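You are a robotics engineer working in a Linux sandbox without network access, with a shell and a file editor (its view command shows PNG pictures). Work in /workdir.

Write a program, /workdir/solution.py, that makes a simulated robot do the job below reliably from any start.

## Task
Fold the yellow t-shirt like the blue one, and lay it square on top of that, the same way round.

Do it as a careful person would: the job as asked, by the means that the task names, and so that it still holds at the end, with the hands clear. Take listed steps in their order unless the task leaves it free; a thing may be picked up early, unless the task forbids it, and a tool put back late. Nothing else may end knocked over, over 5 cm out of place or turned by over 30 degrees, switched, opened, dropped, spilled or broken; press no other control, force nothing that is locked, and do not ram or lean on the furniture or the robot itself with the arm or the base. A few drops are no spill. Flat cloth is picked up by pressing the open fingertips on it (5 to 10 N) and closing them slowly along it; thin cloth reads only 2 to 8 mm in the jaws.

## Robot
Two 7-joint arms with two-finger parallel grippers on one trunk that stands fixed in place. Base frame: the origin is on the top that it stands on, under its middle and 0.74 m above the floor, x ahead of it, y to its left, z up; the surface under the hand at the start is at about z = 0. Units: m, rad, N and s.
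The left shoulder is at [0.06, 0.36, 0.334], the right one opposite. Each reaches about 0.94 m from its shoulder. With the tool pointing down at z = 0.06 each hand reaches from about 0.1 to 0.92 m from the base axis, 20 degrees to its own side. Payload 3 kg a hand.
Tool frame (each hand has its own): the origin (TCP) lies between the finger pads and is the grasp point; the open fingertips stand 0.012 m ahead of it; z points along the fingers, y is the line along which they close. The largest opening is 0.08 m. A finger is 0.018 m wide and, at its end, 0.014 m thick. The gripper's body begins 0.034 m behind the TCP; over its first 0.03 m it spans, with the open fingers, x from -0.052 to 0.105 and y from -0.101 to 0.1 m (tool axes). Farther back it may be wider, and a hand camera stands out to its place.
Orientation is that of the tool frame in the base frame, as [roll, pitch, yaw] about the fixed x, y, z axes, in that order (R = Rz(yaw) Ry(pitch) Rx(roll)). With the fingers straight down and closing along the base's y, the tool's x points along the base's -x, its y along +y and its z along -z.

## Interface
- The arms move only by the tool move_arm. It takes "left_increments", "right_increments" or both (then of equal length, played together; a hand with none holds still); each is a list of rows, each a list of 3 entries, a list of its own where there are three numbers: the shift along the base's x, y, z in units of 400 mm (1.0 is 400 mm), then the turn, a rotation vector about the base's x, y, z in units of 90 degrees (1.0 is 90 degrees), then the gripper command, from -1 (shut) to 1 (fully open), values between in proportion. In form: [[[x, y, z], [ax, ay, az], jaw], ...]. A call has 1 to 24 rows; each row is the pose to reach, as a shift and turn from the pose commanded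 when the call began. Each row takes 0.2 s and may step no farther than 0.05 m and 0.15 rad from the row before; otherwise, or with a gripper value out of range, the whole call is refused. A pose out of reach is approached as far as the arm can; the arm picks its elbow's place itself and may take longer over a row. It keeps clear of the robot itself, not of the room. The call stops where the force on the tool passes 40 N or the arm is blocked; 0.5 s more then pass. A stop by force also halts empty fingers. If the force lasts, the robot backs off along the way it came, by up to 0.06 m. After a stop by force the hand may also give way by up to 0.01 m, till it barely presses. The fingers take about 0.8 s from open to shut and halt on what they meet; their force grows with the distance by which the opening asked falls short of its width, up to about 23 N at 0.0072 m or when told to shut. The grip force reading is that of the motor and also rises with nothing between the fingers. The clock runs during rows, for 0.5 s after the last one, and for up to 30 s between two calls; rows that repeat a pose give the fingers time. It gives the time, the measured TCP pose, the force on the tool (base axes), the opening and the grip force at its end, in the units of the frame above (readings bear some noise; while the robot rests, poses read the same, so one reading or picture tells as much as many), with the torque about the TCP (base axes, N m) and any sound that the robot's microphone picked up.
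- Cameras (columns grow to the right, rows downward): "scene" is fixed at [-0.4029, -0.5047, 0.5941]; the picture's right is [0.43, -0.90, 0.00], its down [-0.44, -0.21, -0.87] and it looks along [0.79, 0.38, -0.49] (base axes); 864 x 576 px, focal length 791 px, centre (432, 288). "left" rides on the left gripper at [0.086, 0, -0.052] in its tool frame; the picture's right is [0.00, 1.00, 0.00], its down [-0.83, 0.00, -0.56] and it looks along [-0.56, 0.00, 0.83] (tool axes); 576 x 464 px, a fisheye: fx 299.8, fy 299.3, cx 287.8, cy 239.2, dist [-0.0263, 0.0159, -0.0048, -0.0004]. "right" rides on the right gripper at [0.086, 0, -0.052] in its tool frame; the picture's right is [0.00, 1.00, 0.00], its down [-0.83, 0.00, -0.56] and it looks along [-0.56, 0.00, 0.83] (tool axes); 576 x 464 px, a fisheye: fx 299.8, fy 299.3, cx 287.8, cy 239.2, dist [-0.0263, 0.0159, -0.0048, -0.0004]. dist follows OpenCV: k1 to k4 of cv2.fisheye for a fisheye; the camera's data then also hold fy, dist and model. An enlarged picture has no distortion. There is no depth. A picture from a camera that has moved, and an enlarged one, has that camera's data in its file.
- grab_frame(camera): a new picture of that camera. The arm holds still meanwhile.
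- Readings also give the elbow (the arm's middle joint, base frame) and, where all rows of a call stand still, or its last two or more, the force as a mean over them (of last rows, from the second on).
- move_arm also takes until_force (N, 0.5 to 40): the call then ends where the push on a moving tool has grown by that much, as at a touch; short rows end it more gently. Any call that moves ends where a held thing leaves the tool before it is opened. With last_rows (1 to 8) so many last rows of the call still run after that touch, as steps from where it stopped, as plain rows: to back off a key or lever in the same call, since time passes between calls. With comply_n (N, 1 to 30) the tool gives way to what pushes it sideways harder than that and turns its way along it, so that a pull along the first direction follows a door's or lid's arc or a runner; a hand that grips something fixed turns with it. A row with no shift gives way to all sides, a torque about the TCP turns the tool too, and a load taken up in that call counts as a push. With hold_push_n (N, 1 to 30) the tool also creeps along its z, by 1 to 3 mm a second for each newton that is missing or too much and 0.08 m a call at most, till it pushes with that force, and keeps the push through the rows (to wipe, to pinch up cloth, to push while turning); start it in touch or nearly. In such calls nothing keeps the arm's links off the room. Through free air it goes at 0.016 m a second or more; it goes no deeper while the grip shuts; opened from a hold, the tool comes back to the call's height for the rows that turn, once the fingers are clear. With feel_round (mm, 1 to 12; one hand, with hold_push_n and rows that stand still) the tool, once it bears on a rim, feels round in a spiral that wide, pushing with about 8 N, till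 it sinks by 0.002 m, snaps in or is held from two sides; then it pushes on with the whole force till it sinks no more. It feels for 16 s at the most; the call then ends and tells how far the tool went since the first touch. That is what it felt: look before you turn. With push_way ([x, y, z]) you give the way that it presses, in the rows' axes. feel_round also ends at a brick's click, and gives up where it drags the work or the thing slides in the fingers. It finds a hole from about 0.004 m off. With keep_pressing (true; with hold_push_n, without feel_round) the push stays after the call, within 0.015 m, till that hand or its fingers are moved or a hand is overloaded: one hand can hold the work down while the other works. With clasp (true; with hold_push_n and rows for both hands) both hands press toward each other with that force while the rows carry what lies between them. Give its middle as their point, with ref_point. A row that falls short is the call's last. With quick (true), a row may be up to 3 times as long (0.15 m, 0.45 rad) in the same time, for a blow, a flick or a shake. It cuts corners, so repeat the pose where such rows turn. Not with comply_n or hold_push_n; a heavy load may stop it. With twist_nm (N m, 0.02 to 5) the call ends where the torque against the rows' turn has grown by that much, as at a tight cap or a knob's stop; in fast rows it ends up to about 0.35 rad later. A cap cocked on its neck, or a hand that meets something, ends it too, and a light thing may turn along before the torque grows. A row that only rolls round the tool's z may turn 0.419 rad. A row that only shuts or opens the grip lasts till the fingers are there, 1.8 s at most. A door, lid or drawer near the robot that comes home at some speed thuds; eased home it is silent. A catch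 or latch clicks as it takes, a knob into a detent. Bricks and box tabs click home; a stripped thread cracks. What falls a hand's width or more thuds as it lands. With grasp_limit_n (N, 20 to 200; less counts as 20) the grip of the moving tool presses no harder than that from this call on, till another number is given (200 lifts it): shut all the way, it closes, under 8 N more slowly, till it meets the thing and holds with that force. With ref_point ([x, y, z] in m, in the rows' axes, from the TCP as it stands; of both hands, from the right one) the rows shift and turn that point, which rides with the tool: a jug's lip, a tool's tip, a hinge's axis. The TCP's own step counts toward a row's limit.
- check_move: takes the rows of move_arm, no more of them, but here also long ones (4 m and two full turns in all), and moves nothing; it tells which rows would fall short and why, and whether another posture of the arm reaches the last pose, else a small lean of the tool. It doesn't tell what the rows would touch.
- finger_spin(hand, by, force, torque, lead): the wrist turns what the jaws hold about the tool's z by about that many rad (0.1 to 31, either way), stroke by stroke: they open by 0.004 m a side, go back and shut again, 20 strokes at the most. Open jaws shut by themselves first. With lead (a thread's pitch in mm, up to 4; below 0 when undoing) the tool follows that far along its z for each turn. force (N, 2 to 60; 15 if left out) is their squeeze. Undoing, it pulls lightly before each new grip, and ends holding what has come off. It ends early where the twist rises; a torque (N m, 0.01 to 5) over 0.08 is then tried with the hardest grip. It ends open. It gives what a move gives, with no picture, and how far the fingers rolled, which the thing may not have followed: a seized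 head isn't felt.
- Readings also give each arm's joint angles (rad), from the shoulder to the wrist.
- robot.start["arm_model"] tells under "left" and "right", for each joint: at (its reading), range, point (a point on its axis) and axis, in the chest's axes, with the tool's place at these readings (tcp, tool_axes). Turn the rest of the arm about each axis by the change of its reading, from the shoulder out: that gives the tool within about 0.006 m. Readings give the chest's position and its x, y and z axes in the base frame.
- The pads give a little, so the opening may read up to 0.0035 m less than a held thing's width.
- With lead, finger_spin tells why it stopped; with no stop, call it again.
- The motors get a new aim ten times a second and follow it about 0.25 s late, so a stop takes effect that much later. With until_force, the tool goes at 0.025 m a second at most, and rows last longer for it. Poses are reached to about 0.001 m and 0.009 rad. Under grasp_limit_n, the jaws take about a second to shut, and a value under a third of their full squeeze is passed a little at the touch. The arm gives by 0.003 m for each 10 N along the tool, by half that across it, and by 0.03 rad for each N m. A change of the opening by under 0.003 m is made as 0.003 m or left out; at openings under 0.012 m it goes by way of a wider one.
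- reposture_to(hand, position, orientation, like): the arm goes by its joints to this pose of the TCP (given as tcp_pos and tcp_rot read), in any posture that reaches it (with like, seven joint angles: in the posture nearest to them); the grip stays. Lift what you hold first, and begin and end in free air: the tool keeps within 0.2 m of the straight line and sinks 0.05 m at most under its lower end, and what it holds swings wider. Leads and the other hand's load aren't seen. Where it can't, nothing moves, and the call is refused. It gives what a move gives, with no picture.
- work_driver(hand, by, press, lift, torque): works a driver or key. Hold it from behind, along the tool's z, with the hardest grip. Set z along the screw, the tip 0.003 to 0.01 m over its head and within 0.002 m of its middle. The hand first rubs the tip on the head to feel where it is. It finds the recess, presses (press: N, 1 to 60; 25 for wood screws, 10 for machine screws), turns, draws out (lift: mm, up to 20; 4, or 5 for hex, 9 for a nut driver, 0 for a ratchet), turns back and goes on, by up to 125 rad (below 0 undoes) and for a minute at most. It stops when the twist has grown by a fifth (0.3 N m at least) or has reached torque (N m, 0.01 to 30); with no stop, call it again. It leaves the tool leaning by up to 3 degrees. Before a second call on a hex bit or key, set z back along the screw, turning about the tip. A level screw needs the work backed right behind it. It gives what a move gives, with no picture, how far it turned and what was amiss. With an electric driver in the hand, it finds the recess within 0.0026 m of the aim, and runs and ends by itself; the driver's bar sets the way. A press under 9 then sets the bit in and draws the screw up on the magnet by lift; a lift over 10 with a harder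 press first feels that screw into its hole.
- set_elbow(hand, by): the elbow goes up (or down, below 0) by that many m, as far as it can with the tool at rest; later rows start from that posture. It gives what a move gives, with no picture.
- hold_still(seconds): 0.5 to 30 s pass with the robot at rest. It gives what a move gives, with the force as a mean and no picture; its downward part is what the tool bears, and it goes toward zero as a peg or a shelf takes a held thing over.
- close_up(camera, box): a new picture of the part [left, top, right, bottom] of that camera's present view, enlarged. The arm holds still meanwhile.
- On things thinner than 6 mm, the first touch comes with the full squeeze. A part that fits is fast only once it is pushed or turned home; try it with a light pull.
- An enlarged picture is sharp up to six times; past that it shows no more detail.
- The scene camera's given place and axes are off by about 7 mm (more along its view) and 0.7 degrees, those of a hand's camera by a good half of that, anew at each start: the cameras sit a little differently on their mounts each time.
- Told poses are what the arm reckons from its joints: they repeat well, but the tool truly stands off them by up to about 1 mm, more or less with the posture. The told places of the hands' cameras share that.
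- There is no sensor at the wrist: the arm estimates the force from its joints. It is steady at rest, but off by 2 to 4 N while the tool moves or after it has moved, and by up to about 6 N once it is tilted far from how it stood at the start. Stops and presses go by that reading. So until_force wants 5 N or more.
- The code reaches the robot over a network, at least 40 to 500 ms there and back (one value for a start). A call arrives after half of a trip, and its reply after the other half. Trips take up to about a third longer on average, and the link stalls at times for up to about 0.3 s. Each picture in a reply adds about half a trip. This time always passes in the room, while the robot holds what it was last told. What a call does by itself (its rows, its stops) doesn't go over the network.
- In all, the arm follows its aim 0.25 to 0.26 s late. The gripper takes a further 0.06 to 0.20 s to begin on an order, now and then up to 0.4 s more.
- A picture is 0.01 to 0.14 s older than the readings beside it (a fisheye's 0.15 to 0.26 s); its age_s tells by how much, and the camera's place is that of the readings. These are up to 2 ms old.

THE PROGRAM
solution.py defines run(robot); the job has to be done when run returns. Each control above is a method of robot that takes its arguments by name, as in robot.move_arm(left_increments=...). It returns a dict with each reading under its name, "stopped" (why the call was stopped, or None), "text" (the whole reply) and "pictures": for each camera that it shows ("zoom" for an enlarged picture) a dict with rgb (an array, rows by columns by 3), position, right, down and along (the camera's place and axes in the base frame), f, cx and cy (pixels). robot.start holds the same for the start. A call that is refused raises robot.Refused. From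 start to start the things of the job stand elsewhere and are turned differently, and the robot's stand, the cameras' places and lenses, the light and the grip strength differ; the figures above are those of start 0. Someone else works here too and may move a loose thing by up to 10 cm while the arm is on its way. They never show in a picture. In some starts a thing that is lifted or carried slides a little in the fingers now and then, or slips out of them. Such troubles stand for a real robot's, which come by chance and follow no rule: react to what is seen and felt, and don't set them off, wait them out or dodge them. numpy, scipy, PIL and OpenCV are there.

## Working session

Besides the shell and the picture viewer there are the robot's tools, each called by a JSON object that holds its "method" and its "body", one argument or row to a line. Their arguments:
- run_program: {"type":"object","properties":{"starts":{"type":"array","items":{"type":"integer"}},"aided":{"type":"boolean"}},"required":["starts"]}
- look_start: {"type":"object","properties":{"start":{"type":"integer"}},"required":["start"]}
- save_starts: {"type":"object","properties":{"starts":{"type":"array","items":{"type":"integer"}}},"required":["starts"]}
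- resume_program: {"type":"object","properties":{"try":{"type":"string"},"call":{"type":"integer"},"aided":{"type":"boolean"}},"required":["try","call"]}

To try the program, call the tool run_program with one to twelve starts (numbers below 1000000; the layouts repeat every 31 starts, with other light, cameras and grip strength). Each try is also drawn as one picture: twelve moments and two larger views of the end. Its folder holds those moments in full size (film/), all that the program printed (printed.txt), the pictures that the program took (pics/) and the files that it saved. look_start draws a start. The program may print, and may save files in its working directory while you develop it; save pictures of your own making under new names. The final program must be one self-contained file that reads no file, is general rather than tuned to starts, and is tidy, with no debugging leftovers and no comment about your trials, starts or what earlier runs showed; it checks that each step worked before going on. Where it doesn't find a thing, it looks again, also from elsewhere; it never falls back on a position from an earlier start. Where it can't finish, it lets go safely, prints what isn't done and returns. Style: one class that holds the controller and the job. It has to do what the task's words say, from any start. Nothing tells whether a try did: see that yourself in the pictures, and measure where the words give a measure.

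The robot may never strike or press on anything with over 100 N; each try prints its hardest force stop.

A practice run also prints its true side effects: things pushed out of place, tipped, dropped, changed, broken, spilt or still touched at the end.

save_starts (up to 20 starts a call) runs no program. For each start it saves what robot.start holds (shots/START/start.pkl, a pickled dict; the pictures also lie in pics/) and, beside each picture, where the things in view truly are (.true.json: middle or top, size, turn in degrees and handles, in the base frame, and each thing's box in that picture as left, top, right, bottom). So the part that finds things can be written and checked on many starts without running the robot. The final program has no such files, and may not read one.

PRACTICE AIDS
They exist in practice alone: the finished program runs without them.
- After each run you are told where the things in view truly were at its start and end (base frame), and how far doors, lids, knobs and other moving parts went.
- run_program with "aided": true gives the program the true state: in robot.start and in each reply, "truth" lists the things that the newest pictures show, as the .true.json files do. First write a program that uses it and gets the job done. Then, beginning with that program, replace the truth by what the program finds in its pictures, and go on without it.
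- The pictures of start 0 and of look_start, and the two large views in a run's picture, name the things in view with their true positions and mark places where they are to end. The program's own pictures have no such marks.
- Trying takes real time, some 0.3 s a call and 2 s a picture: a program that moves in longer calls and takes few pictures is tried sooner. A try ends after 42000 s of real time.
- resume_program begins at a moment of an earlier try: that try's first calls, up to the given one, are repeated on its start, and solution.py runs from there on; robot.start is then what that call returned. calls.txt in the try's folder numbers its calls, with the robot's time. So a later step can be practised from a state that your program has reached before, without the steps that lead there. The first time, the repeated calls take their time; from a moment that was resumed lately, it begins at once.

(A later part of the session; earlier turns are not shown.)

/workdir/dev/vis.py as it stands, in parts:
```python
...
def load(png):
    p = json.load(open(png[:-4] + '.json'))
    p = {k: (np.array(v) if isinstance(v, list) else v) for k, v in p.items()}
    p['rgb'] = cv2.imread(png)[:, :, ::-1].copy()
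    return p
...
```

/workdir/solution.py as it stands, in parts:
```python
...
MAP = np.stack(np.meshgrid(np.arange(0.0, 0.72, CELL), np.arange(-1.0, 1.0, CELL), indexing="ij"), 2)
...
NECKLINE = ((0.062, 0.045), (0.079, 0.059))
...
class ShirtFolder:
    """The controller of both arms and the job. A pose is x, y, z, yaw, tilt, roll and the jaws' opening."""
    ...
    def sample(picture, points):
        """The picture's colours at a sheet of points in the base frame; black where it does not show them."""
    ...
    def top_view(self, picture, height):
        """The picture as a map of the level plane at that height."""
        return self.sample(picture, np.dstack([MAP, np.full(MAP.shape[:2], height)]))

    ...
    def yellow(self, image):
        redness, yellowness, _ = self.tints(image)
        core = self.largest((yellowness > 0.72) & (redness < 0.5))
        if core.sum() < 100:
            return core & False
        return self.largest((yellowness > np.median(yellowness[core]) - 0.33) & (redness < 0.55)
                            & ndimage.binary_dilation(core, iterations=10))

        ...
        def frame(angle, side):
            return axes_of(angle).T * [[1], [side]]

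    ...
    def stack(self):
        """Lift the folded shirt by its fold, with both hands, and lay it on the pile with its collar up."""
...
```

View /workdir/tmp/a.png

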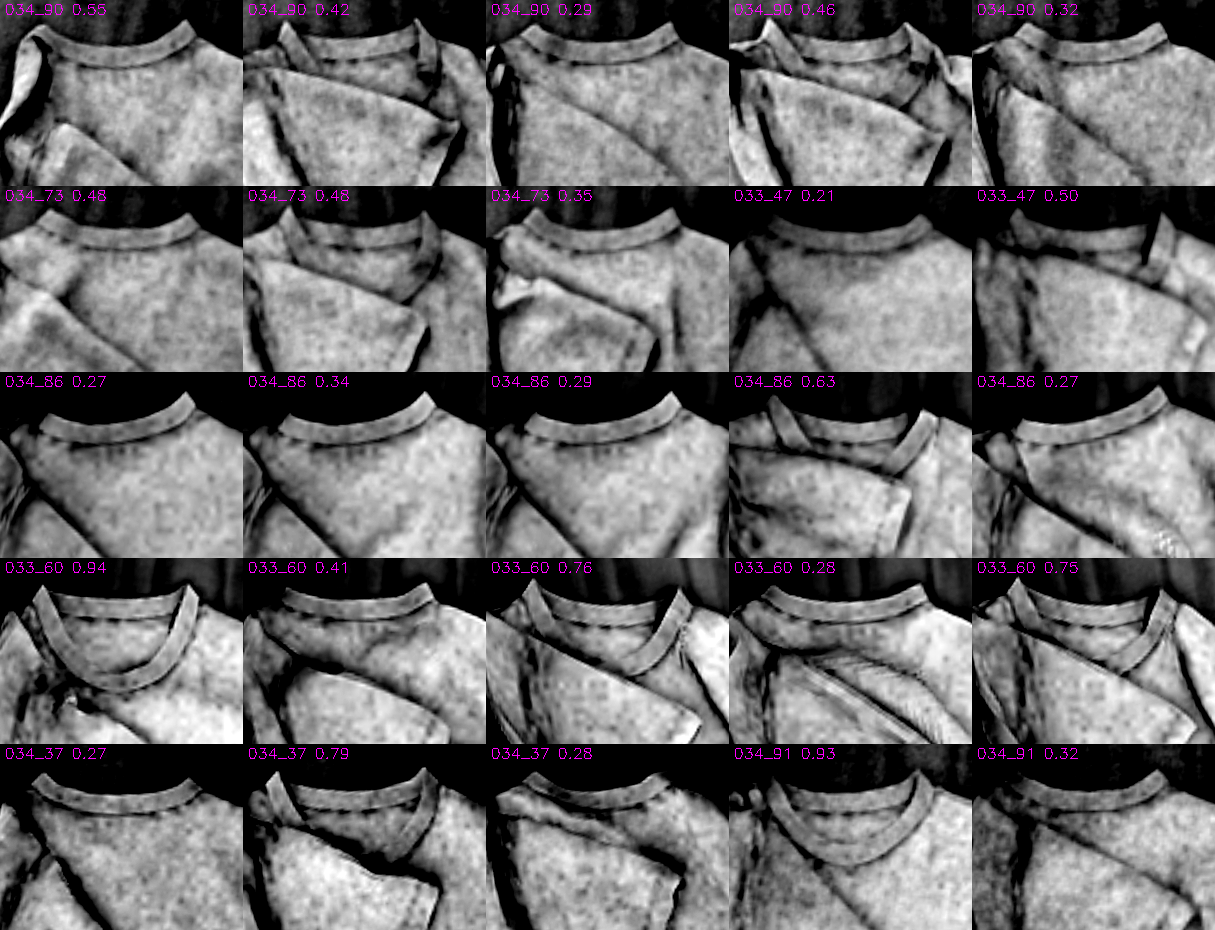

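```bash
cd /workdir && cat > dev/necktest.py <<'E'
import sys,re,pickle; sys.path[:0]=['/workdir/dev','/workdir']
import numpy as np, cv2, vis
from solution import *
x=ShirtFolder.__new__(ShirtFolder); D=pickle.load(open('/workdir/tmp/necks.pkl','rb'))
LAB={'034_90':'BFBFB','034_73':'BFB','033_47':'BF','034_86':'BBBFBFB','033_60':'FBFBFB','034_37':'BFB','034_91':'FB','032_31':'FB','032_42':'BFB','032_43':'BFB','032_50':'BFB','033_40':'BFB','033_55':'BFB','033_56':'BFBFBF'}
grid = np.stack(np.meshgrid(np.arange(-0.03, 0.13, 0.001), np.arange(-0.1, 0.1, 0.001), indexing="ij"), 2)
items=[]
for n,lab in LAB.items():
    for i,((f,lie,s),l) in enumerate(zip(D[n],lab)):
        p=vis.load(f); m=x.yellow(x.top_view(p,.004)); d,sd=((MAP[m]-lie.collar)@lie.frame.T).T
        k=np.argmin(np.where(np.abs(sd-.05)<.025,d,9)); tip=np.array([d[k],sd[k]])
        im=x.sample(p, np.dstack([lie.collar + grid @ lie.frame, np.full(grid.shape[:2], .004)]))
        items.append((f'{n}.{i}',l,tip,np.log(im.astype(np.float32).mean(2)+4)))
print(np.array([t for _,_,t,_ in items]).mean(0),np.array([t for _,_,t,_ in items]).std(0))
def score(b,off,arc,rd,rs,sig=2.0,clip=.004):
    dd, dn, nn = (ndimage.gaussian_filter(b, sig, order) for order in ((2, 0), (1, 1), (0, 2)))
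    shifts = np.stack(np.meshgrid(np.arange(-rd, rd+1), np.arange(-rs, rs+1)), 2).reshape(-1, 1, 2)+np.round(off*1000).astype(int)
    angles = np.linspace(*arc, 40); scores=[]
    for deep, wide in NECKLINE:
        line = np.column_stack([0.012 + (deep - 0.012) * np.cos(angles), wide * np.sin(angles)])
        d, n = (normal := np.array([wide * np.cos(angles), (deep - 0.012) * np.sin(angles)])) / np.hypot(*normal)
        cells = tuple(np.moveaxis(np.round((line - grid[0, 0]) / 0.001).astype(int) + shifts, 2, 0))
        scores.append(np.clip(d * d * dd[cells] + 2 * d * n * dn[cells] + n * n * nn[cells], -clip, clip).mean(1))
    return np.mean(scores,0).max()/clip
res=[]
for anch,arc,rd,rs,sig,clip in product((0,1),((.3,1.45),(.6,1.45),(.8,1.45),(.8,1.3),(.95,1.4)),(0,4,8),(8,14),(1.5,2.0),(.004,.008)):
    v=np.array([score(b,anch*(t-[0,.051]),arc,rd,rs,sig,clip) for _,_,t,b in items]); F=np.array([l=='F' for _,l,_,_ in items])
    lv=np.sqrt(np.maximum(v,0)); res.append(((lv[F].mean()-lv[~F].mean())/(lv[F].std()+lv[~F].std()),anch,arc,rd,rs,sig,clip,np.sort(v[~F])[-3:].round(2),np.sort(v[F])[:3].round(2),np.median(v[~F]).round(2),np.median(v[F]).round(2)))
for r in sorted(res,key=lambda r:-r[0])[:14]: print(round(r[0],2),*r[1:])
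print([r for r in sorted(res,key=lambda r:-r[0]) if r[1]==0 and r[5]==2 and r[6]==.004][:3])
E
python dev/necktest.py
```

```text
[-0.00025713  0.04779145] [0.00268759 0.00403036]
2.04 0 (0.8, 1.3) 8 8 2.0 0.008 [0.32 0.33 0.45] [0.46 0.5  0.52] 0.2 0.67
1.93 0 (0.8, 1.3) 8 14 2.0 0.008 [0.34 0.4  0.45] [0.46 0.5  0.52] 0.23 0.67
1.78 0 (0.6, 1.45) 8 8 2.0 0.008 [0.26 0.34 0.35] [0.32 0.36 0.37] 0.13 0.57
1.77 1 (0.8, 1.3) 8 8 2.0 0.008 [0.32 0.33 0.45] [0.31 0.38 0.42] 0.19 0.64
1.76 1 (0.8, 1.3) 8 14 2.0 0.008 [0.34 0.36 0.45] [0.31 0.46 0.5 ] 0.21 0.66
1.74 0 (0.95, 1.4) 8 8 2.0 0.008 [0.42 0.46 0.49] [0.39 0.47 0.53] 0.21 0.68
1.72 0 (0.95, 1.4) 8 14 2.0 0.008 [0.42 0.46 0.49] [0.39 0.47 0.53] 0.27 0.68
1.72 0 (0.6, 1.45) 8 14 2.0 0.008 [0.27 0.34 0.35] [0.32 0.36 0.37] 0.17 0.57
1.68 0 (0.8, 1.45) 8 8 2.0 0.008 [0.3  0.41 0.43] [0.31 0.36 0.41] 0.15 0.64
1.64 0 (0.8, 1.3) 4 14 2.0 0.008 [0.32 0.39 0.45] [0.29 0.35 0.46] 0.22 0.62
1.6 1 (0.6, 1.45) 8 14 2.0 0.008 [0.27 0.34 0.35] [0.16 0.32 0.35] 0.17 0.57
1.6 0 (0.8, 1.3) 4 8 2.0 0.008 [0.3  0.32 0.45] [0.29 0.34 0.41] 0.18 0.62
1.59 1 (0.95, 1.4) 8 14 2.0 0.008 [0.42 0.46 0.46] [0.38 0.39 0.49] 0.25 0.68
1.59 0 (0.8, 1.45) 8 14 2.0 0.008 [0.34 0.41 0.43] [0.31 0.36 0.41] 0.21 0.64
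[(np.float64(1.3940638597562451), 0, (0.8, 1.3), 8, 8, 2.0, 0.004, array([0.53, 0.54, 0.72]), array([0.5 , 0.53, 0.55]), np.float64(0.34), np.float64(0.77)), (np.float64(1.3875621273407315), 0, (0.8, 1.3), 8, 14, 2.0, 0.004, array([0.54, 0.6 , 0.72]), array([0.5 , 0.56, 0.61]), np.float64(0.4), np.float64(0.77)), (np.float64(1.285652223147398), 0, (0.6, 1.45), 8, 8, 2.0, 0.004, array([0.43, 0.47, 0.6 ]), array([0.37, 0.4 , 0.41]), np.float64(0.21), np.float64(0.64))]
```

```bash
cd /workdir && cat > dev/lieview.py <<'E'
import sys,re,pickle,os; sys.path[:0]=['/workdir/dev','/workdir']
import numpy as np, cv2, vis
from solution import *
x=ShirtFolder.__new__(ShirtFolder); D=pickle.load(open('/workdir/tmp/necks.pkl','rb')); ims=[]; C=int(os.environ.get('C',3)); st=0.00115*C/3
for a in sys.argv[1:]:
    n,ks=a.split(':')
    for k in map(int,ks.split(',')):
        f,lie,s=D[n][k]; p=vis.load(f)
        grid = np.stack(np.meshgrid(np.arange(-0.02, 0.47, st), np.arange(0.25, -0.18, -st)), 2)
        im=np.ascontiguousarray(x.sample(p, np.dstack([lie.collar + grid @ lie.frame, np.full(grid.shape[:2], .004)]))[...,::-1])
        cv2.putText(im,f'{n}.{k}',(4,14),0,.5,(255,0,255),1); ims.append(im)
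ims+=[ims[0]*0]*(-len(ims)%C)
cv2.imwrite('tmp/a.png',np.vstack([np.hstack(ims[i:i+C]) for i in range(0,len(ims),C)]))
E
python dev/lieview.py 034_86:0,2,3 034_37:0,1,2 034_90:0,3,4
```

```text
(no output)
```

View /workdir/tmp/a.png

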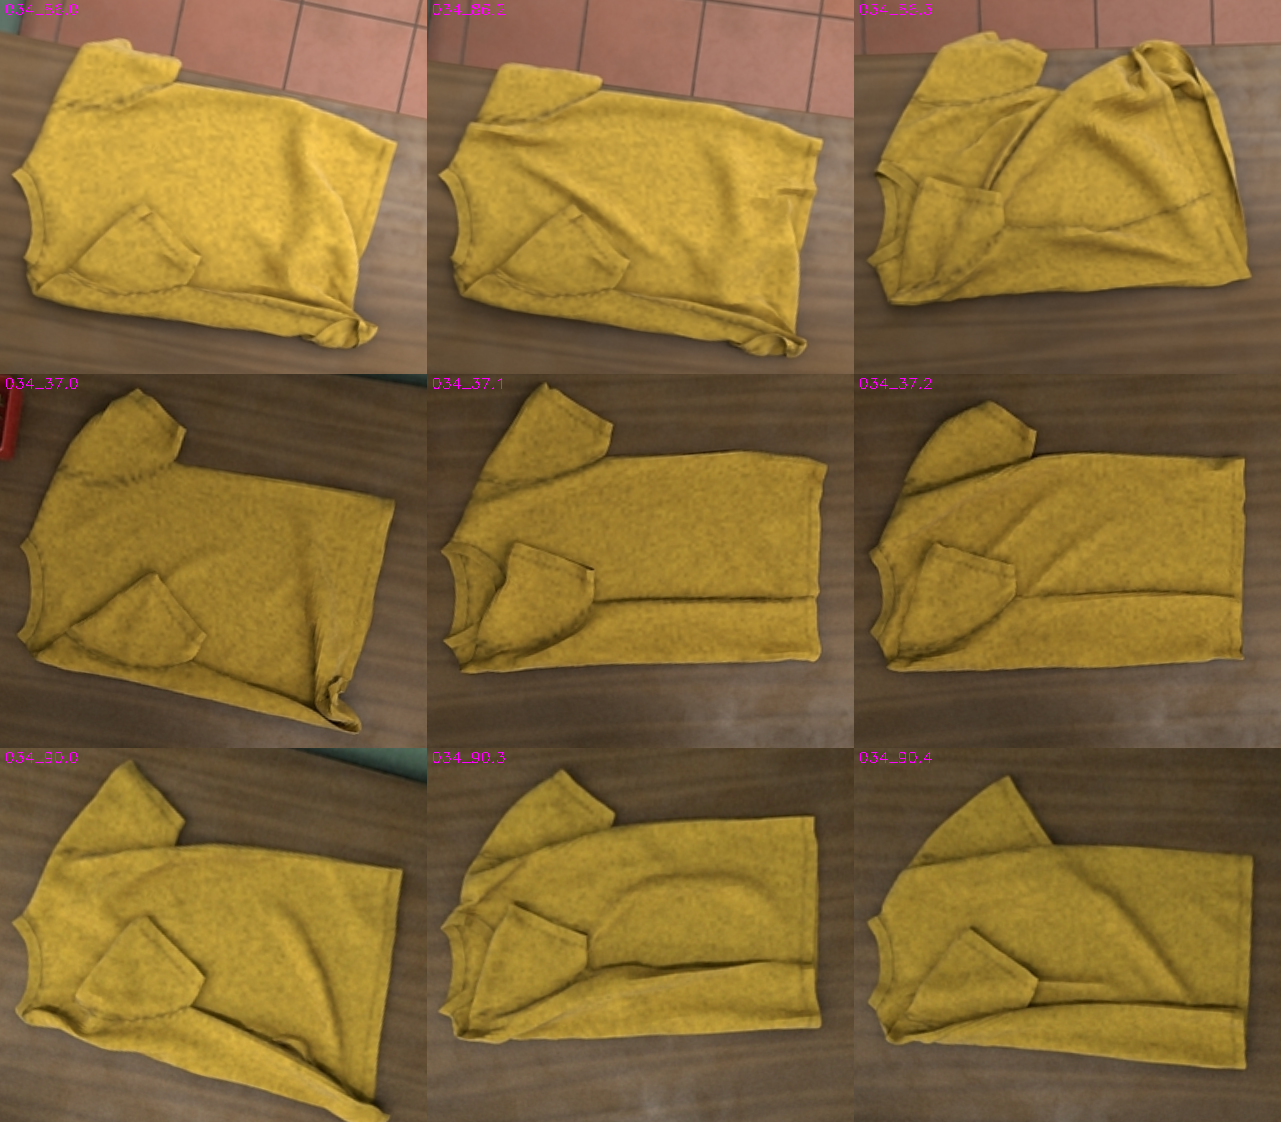

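```bash
cd /workdir && cp -r src tmp/src_034 && wc -l src/* && cat src/00_head.py src/10_arm.py
```

```text
  128 src/00_head.py
  203 src/10_arm.py
  111 src/20_sight.py
  137 src/25_shirt.py
  275 src/30_cloth.py
  478 src/40_job.py
 1332 total
"""Shake out a crumpled t-shirt, fold it like the blue one and lay it on that pile."""
from collections import namedtuple
from itertools import product

import cv2
import numpy as np
from scipy import ndimage
from scipy.optimize import least_squares
from scipy.spatial.transform import Rotation

HANDS = ("left", "right")
SIDE = {"left": 1.0, "right": -1.0}
OTHER = {"left": "right", "right": "left"}

# The right arm with all joints at zero, from its shoulder; the left one is its mirror image.
SHOULDER = np.array([0.06, -0.36, 0.334])
JOINT_POINTS = np.array([[0, 0, 0], [0, 0, 0], [0, 0, 0.316], [0.0825, 0, 0.316], [0, 0, 0.7], [0, 0, 0.7],
                         [-0.088, 0, 0.907]])
JOINT_LOW = np.array([-2.7, -1.6, -2.0, 0.75, -2.7, -0.4, -3.5])
JOINT_HIGH = np.array([2.7, 1.6, 2.0, 2.93, 2.7, 3.0, 1.95])
# Balls that cover an arm: the joint that carries each, its offset from that joint's point, its radius.
BALLS = np.array([
    [0, 0, 0, -0.27, 0.09], [0, 0, 0, -0.13, 0.065], [0, 0, 0.065, 0, 0.065], [0, 0, -0.065, 0, 0.065],
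    [1, 0, 0, 0.11, 0.075], [1, 0, 0, 0.21, 0.062], [2, 0.0825, 0.06, 0, 0.062], [2, 0.0825, -0.06, 0, 0.062],
    [3, -0.0825, 0, 0.09, 0.062], [4, 0, 0, -0.2, 0.068], [4, 0, 0, -0.1, 0.085], [4, 0, 0.075, -0.01, 0.052],
    [4, 0, -0.075, -0.01, 0.052], [5, 0, 0, 0, 0.055], [5, -0.088, 0, -0.015, 0.055], [6, 0, 0, -0.135, 0.06],
    [6, 0, 0.068, -0.067, 0.04], [6, 0, -0.068, -0.067, 0.04], [6, -0.012, 0, -0.06, 0.042],
    [6, 0.086, 0, -0.056, 0.033], [6, 0, 0, -0.012, 0.024]])
TRUNK_BALLS, WRIST_BALLS, HAND_BALLS = slice(0, 5), slice(11, None), slice(16, 20)
MAST = np.array([-0.04, 0.0])
TIP = 0.012
FINGERS_DOWN = np.diag([-1.0, 1.0, -1.0])

# How dearly a hand's yaw, tilt and roll may depart from those asked.
LOOSE, HOLDING, PINCHING, AIMING = (0.1, 0.4, 0.4), (1.5, 1.0, 1.0), (2.0, 2.6, 60.0), (2.0, 10.0, 10.0)

# The grid of all top views, and the heights of the floor and of the pile's top.
CELL = 0.002
MAP = np.stack(np.meshgrid(np.arange(0.0, 0.72, CELL), np.arange(-1.0, 1.0, CELL), indexing="ij"), 2)
FLOOR, PILE_TOP = -0.74, 0.04

# The flat shirt, as depth below the collar's tips and distance from the middle line.
LENGTH = 0.425
COLLAR = np.array([[0.014, 0.06], [0.0, 0.051], [0.012, 0.0], [0.0, -0.051], [0.014, -0.06]])
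SHOULDER_SEAM, ARMPIT = np.array([0.043, 0.135]), np.array([0.183, 0.15])
SLEEVE_EDGES = np.array([[0.015, 0.042], [0.072, 0.1]])
SHOULDER_GRIP, SLEEVE_GRIP = np.array([0.05, 0.096]), np.array([0.088, 0.178])
NECKLINE = ((0.062, 0.045), (0.079, 0.059))

# The jaws read more than this when a pinch has caught the shirt's front and back.
BOTH_LAYERS = 0.0026
# The folded shirt's width between the creases at its collar end and at its hem.
WIDTHS = (0.168, 0.16)
# The way over which a folded shirt that is drawn by a corner swings in behind it, but for a third.
TRAILER = 0.18

# A folded shirt, with the heading of its collar end; a flat one, with the axes of its depth and side as rows of frame.
Box = namedtuple("Box", "middle heading length width")
Lie = namedtuple("Lie", "collar frame shape corners error")
# Where cloth is laid: the middle of the hands that lay it, the heading in which it trails, and how awkward that is.
Spot = namedtuple("Spot", "middle heading cost")
# A pinch: where, the line along which the jaws close, their gap, the height under the cloth, whether the finger at
# the back of that line keeps its place, the roll that sets the other finger lower, and the least that it must catch.
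Grip = namedtuple("Grip", "place out gap level anchored roll least", defaults=(0.0, True, 0.0, 0.0008))


def unit(v):
    v = np.asarray(v, float)
    return v / (np.linalg.norm(v) + 1e-12)


def heading(v):
    return float(np.arctan2(v[1], v[0]))


def along(angle):
    return np.array([np.cos(angle), np.sin(angle)])


def left_of(v):
    return v[..., ::-1] * [-1, 1]


def axes_of(angle):
    """The matrix that turns level vectors by that angle."""
    return np.column_stack([along(angle), along(angle + np.pi / 2)])


def wrap(angle):
    return (angle + np.pi) % (2 * np.pi) - np.pi


def tool_axes(angles):
    """The tool's axes for yaw, tilt (about the closing line) and roll; all zero is fingers down, camera behind."""
    angles = np.asarray(angles, float)
    turns = Rotation.from_euler("ZYX", angles.reshape(-1, 3)).as_matrix()
    return (turns @ FINGERS_DOWN).reshape(angles.shape + (3,))


class Trouble(Exception):
    """A step did not go as meant; it is tried again from a fresh look."""


class Mess(Trouble):
    """The shirt is not in the shape that a step needs; it has to be shaken out anew."""


class NoWay(Trouble):
    """A planned move is not safe, and nothing has moved."""


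class ShirtFolder:
    """The controller of both arms and the job. A pose is x, y, z, yaw, tilt, roll and the jaws' opening."""

    def __init__(self, robot):
        self.robot = robot
        self.state = robot.start
        self.pose = {}
        self.opening = {h: 0.08 for h in HANDS}
        self.walls = np.array([-0.21, 0.62, -0.56, 0.56])
        self.room = np.ones(MAP.shape[:2])
        self.table = self.pile = self.shirt_at = self.collar = None
        self.face_up = 0.0
        self.chance = np.random.default_rng(0)
        self.read(robot.start)

    def trace(self, *words, **things):
        pass

    # ------------------------------------------------------------------ moving

    def read(self, reply):
        """Take over a reply's readings, with each yaw counted as the wrist has wound it."""
        self.state = reply
        for h in HANDS:
            place, joints = np.array(reply[h + "_tcp_pos"], float), reply[h + "_joint angles"]
            axes = Rotation.from_euler("xyz", reply[h + "_tcp_rot"]).as_matrix()
            angles = Rotation.from_matrix(axes @ FINGERS_DOWN).as_euler("ZYX")
            wound = heading(place[:2] - self.shoulder(h)) + SIDE[h] * joints[6]
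            angles[0] = wound + wrap(angles[0] - wound)
            self.pose[h] = np.r_[place, angles, self.opening[h]]
        return reply

    @staticmethod
    def shoulder(hand):
        return SHOULDER[:2] * [1, -SIDE[hand]]

    def send(self, rows, **options):
        """One call of move_arm through the poses rows[hand]."""
        for h, poses in rows.items():
            shifts = (poses[:, :3] - self.pose[h][:3]) / 0.4
            turns = Rotation.from_matrix(tool_axes(poses[:, 3:6]) @ tool_axes(self.pose[h][3:6]).T).as_rotvec()
            jaws = np.clip(poses[:, 6] / 0.04 - 1, -1, 1)
            options[h + "_increments"] = [[s.tolist(), (t / (np.pi / 2)).tolist(), float(j)]
                                          for s, t, j in zip(shifts, turns, jaws)]
            self.opening[h] = float(poses[-1, 6])
        return self.read(self.robot.move_arm(**options))

    def follow(self, route, step=0.045):
        """Move through the poses route[hand], both hands in step; step is the way per row, for each leg."""
        chains = {h: np.vstack([self.pose[h], poses]) for h, poses in route.items()}
        legs = np.abs(np.diff(np.stack(list(chains.values())), axis=1))
        counts = np.maximum(np.linalg.norm(legs[..., :3], axis=2) / step, legs[..., 3:6].sum(2) / 0.14).max(0)
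        rows = {h: self.spread(chain, np.ceil(counts + 1e-6).astype(int)) for h, chain in chains.items()}
        total = len(next(iter(rows.values())))
        for part in np.array_split(np.arange(total), -(-total // 24)):
            reply = self.send({h: poses[part] for h, poses in rows.items()})
            if reply["stopped"]:
                raise Trouble(reply["stopped"])
            if any(np.linalg.norm(self.pose[h][:3] - rows[h][part[-1], :3]) > 0.02 for h in rows):
                self.trace("short", [line for line in reply["text"].splitlines() if "reach" in line])
                raise Trouble("a hand fell short of its way")

    @staticmethod
    def spread(chain, counts):
        """The poses along a chain (second last axis) with counts[i] steps on leg i."""
        legs = np.repeat(np.arange(len(counts)), counts)
        share = np.concatenate([np.arange(1, n + 1) / n for n in counts])[:, None]
        return chain[..., legs, :] * (1 - share) + chain[..., legs + 1, :] * share

    # ---------------------------------------------------------------- planning

    @staticmethod
    def links(joints):
        """Each joint's point and axes for a batch of right-arm postures; the last point is the TCP."""
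        x, y, z = (np.tile(axis, (len(joints), 1)) for axis in np.eye(3))
        point, points, frames = np.tile(SHOULDER, (len(joints), 1)), [], []
        for i, (dx, _, dz) in enumerate(np.diff(JOINT_POINTS, axis=0, prepend=0)):
            point = point + dx * x + dz * z
            c, s = np.cos(joints[:, i:i + 1]), np.sin(joints[:, i:i + 1])
            if i % 2:
                x, z = c * x - s * z, s * x + c * z
            else:
                x, y = c * x + s * y, c * y - s * x
            points.append(point)
            frames.append(np.stack([x, y, z], 2))
        return np.stack(points, 1), np.stack(frames, 1)

    def foresee(self, hand, poses):
        """The joints, the balls and the tool's lag as the arm follows each of a batch of ways by least motion."""
        flip = -SIDE[hand]
        places, axes = poses[..., :3] * [1, flip, 1], tool_axes(poses[..., 3:6] * [flip, 1, flip])
        joints = np.tile(self.state[hand + "_joint angles"], (len(poses), 1))
        points, frames = self.links(joints)
        carrier, way = BALLS[:, 0].astype(int), []
        for i in range(poses.shape[1]):
            hinges = frames[:, np.arange(7), :, [2, 1, 2, 1, 2, 1, 2]].swapaxes(0, 1)
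            slope = np.concatenate([np.cross(hinges, points[:, 6:] - points), hinges], 2)
            turn = axes[:, i] @ frames[:, 6].swapaxes(1, 2)
            twist = (turn - turn.swapaxes(1, 2))[:, [2, 0, 1], [1, 2, 0]] / 2
            miss = np.concatenate([places[:, i] - points[:, 6], twist], 1)[..., None]
            joints = joints + (slope @ np.linalg.solve(slope.swapaxes(1, 2) @ slope + 2e-4 * np.eye(6), miss))[..., 0]
            points, frames = self.links(joints)
            balls = points[:, carrier] + (frames[:, carrier] * BALLS[:, None, 1:4]).sum(3)
            way.append((joints, balls * [1, flip, 1], np.linalg.norm(places[:, i] - points[:, 6], axis=1)))
        return [np.stack(part, 1) for part in zip(*way)]

    def faults(self, ways):
        """How far, in metres, each step of a batch of ways comes within the margins of each kind of danger."""
        def gaps(a, b, radii_a, radii_b):
            squares = (a * a).sum(3)[..., None] + (b * b).sum(3)[..., None, :] - 2 * a @ b.swapaxes(2, 3)
            return (np.sqrt(np.abs(squares)) - radii_b).min(3) - radii_a

        radii, found, bodies = BALLS[:, 4], [], []
        for h in HANDS:
            if h not in ways:
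                bodies.append(self.foresee(h, self.pose[h][None, None])[1])
                continue
            joints, balls, lag = self.foresee(h, ways[h])
            x, y, z = np.moveaxis(balls, 3, 0)
            ground = np.maximum(0, PILE_TOP - self.room_at(balls[..., :2]))
            ground += 0.025 * (self.room_at(ways[h][..., None, :2]) == 0)
            room = np.minimum.reduce([x - self.walls[0], self.walls[1] - x, y - self.walls[2], self.walls[3] - y])
            found += [0.15 * np.maximum(JOINT_LOW - joints, joints - JOINT_HIGH), lag[..., None] - 0.006,
                      2 * (radii + 0.006 - room)[..., 4:], radii + 0.055 - np.hypot(x - MAST[0], y - MAST[1]),
                      radii + 0.075 - np.linalg.norm(balls - [0, 0, 0.06], axis=3),
                      np.maximum(radii + 0.008 - z, radii + ground - z)[..., HAND_BALLS],
                      0.025 - gaps(balls[:, :, WRIST_BALLS], balls[:, :, TRUNK_BALLS], radii[WRIST_BALLS],
                                   radii[TRUNK_BALLS])]
            bodies.append(balls)
        found.append(1.5 * (0.025 - gaps(*bodies, radii, radii)))
        return np.stack([np.linalg.norm(np.maximum(f, 0), axis=2) for f in found], 2)

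    def leanings(self, route, weights):
        """First guesses at the hands' turns: none, wrists drawn back into easy reach, and wrists leaning apart too."""
        guesses = np.zeros((3,) + weights.shape)
        for i, (h, poses) in enumerate(route.items()):
            arm = poses[:, :2] - self.shoulder(h)
            radius = np.linalg.norm(arm, axis=1, keepdims=True)
            span = np.hypot(radius - 0.088, poses[:, 2:3] - 0.127)
            gap = poses[:, :2] - route.get(OTHER[h], poses)[:, :2]
            reaching = arm / radius * (np.clip(span, 0.27, 0.68) - span) / 0.2
            parting = 2 * gap * (np.linalg.norm(gap, axis=1, keepdims=True) < 0.22)
            for guess, lean in zip(guesses[1:], (reaching, reaching + parting)):
                ahead = along(poses[:, 3]).T
                guess[i, :, 1] = 1.2 * (lean * ahead).sum(1)
                guess[i, :, 2] = -(lean * left_of(ahead)).sum(1) * (weights[i, :, 2] < 20)
        return guesses

    def ease(self, route, stiffness, rounds, scatter=False):
        """Turn the hands of a route as little as keeps the arms clear; gives route, cost and worst fault."""
        hands = list(route)
        chains = np.stack([np.vstack([self.pose[h], route[h]]) for h in hands])
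        legs = np.abs(np.diff(chains, axis=1))
        lengths = np.linalg.norm(legs[..., :3], axis=2)
        counts = np.ceil(np.maximum(lengths / 0.05, legs[..., 3:6].sum(2) / 0.25).max(0) + 1e-6).astype(int)
        weights = np.array([stiffness[h] for h in hands], float)
        steady = 0.08 / (lengths[:, 1:, None] + 0.02)
        present = self.faults({h: self.pose[h][None, None] for h in hands})

        def errors(turns):
            tried = np.repeat(chains[None], len(turns), 0)
            tried[:, :, 1:, 3:6] += turns
            faults = self.faults({h: self.spread(tried[:, i], counts) for i, h in enumerate(hands)})
            faults = np.maximum(faults - present * 0.7 ** np.arange(faults.shape[1])[:, None], 0)
            parts = (turns * weights, np.diff(turns, axis=2) * steady, 80 * faults)
            return np.concatenate([p.reshape(len(turns), -1) for p in parts], 1), faults.max((1, 2)), tried

        def best_of(options):
            found = errors(options)
            best = np.argmin((found[0] ** 2).sum(1))
            return options[best], *(part[best] for part in found)

        def random_turns(count):
            knots = self.chance.normal(0, 0.35, (count, len(hands), 4, 3)) * self.chance.random((count, len(hands), 1, 1))
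            return ndimage.zoom(knots, (1, 1, weights.shape[1] / 4, 1), order=1) * (weights < 20)

        guesses = self.leanings(route, weights)
        turns, error, worst, tried = best_of(np.repeat(guesses, 30, 0) + 1.5 * random_turns(90) if scatter else guesses)
        nudges = 0.02 * np.eye(turns.size).reshape((-1,) + turns.shape)
        stuck = False
        for _ in range(rounds):
            if worst < 0.001 and not turns.any() or stuck and worst < 0.008:
                break
            if stuck:
                moves = random_turns(120)
            else:
                slope = (errors(turns + nudges)[0] - error) / 0.02
                moves = np.array([np.linalg.solve(slope @ slope.T + damping * np.eye(turns.size), -slope @ error)
                                  for damping in (0.01, 0.3, 2, 10, 60, 400)])
            before = error @ error
            moves = np.clip(moves, -0.5, 0.5).reshape((-1,) + turns.shape)
            turns, error, worst, tried = best_of(np.concatenate([turns[None], turns + moves]))
            stuck = error @ error > 0.98 * before or error @ error > 0.9 * before and worst > 0.02 and not stuck
        return {h: tried[i, 1:] for i, h in enumerate(hands)}, error @ error + 0.004 * counts.sum() + (worst / 0.006) ** 2, worst

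    def plan(self, route, stiffness, detour, patience):
        """The cost and the best form of a route; with a detour to its start, the hands may be turned by half turns."""
        route = {h: np.array(poses, float) for h, poses in route.items()}
        choices = []
        for h, poses in route.items():
            arm = np.arctan2(*(poses[:, :2] - self.shoulder(h)).T[::-1])
            middle = np.mean(arm - poses[:, 3]) - 0.78 * SIDE[h]
            choices.append(sorted(np.pi * np.arange(-6, 7), key=lambda turn: abs(turn - middle))[:2] if detour else [0.0])
        variants = [{h: poses * [1, 1, 1, 1, np.cos(turn), np.cos(turn), 1] + turn * np.eye(7)[3]
                     for (h, poses), turn in zip(route.items(), choice)} for choice in product(*choices)]
        if detour:
            variants = [{h: np.vstack([self.between(h, self.pose[h], poses[0]), poses]) for h, poses in variant.items()}
                        for variant in variants]
        if len(variants) > 2:
            variants.sort(key=lambda variant: self.ease(variant, stiffness, 3)[1])
        eased, totals = [], np.zeros(len(variants))
        for attempt in range(patience * len(variants)):
            i = attempt if attempt < len(variants) else self.chance.choice(np.argsort(totals)[:2 + attempt % 3])
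            eased.append(self.ease(variants[i], stiffness, 18, scatter=attempt >= len(variants)))
            totals[i] = min(totals[i] or np.inf, eased[-1][1])
            best, cost, worst = min(eased, key=lambda found: found[1])
            if attempt >= detour and worst < 0.009 and (patience == 1 or cost < 9 + 0.3 * attempt):
                break
        self.trace("plan", cost=cost, worst=worst)
        return (cost if worst < 0.02 else np.inf), best
```

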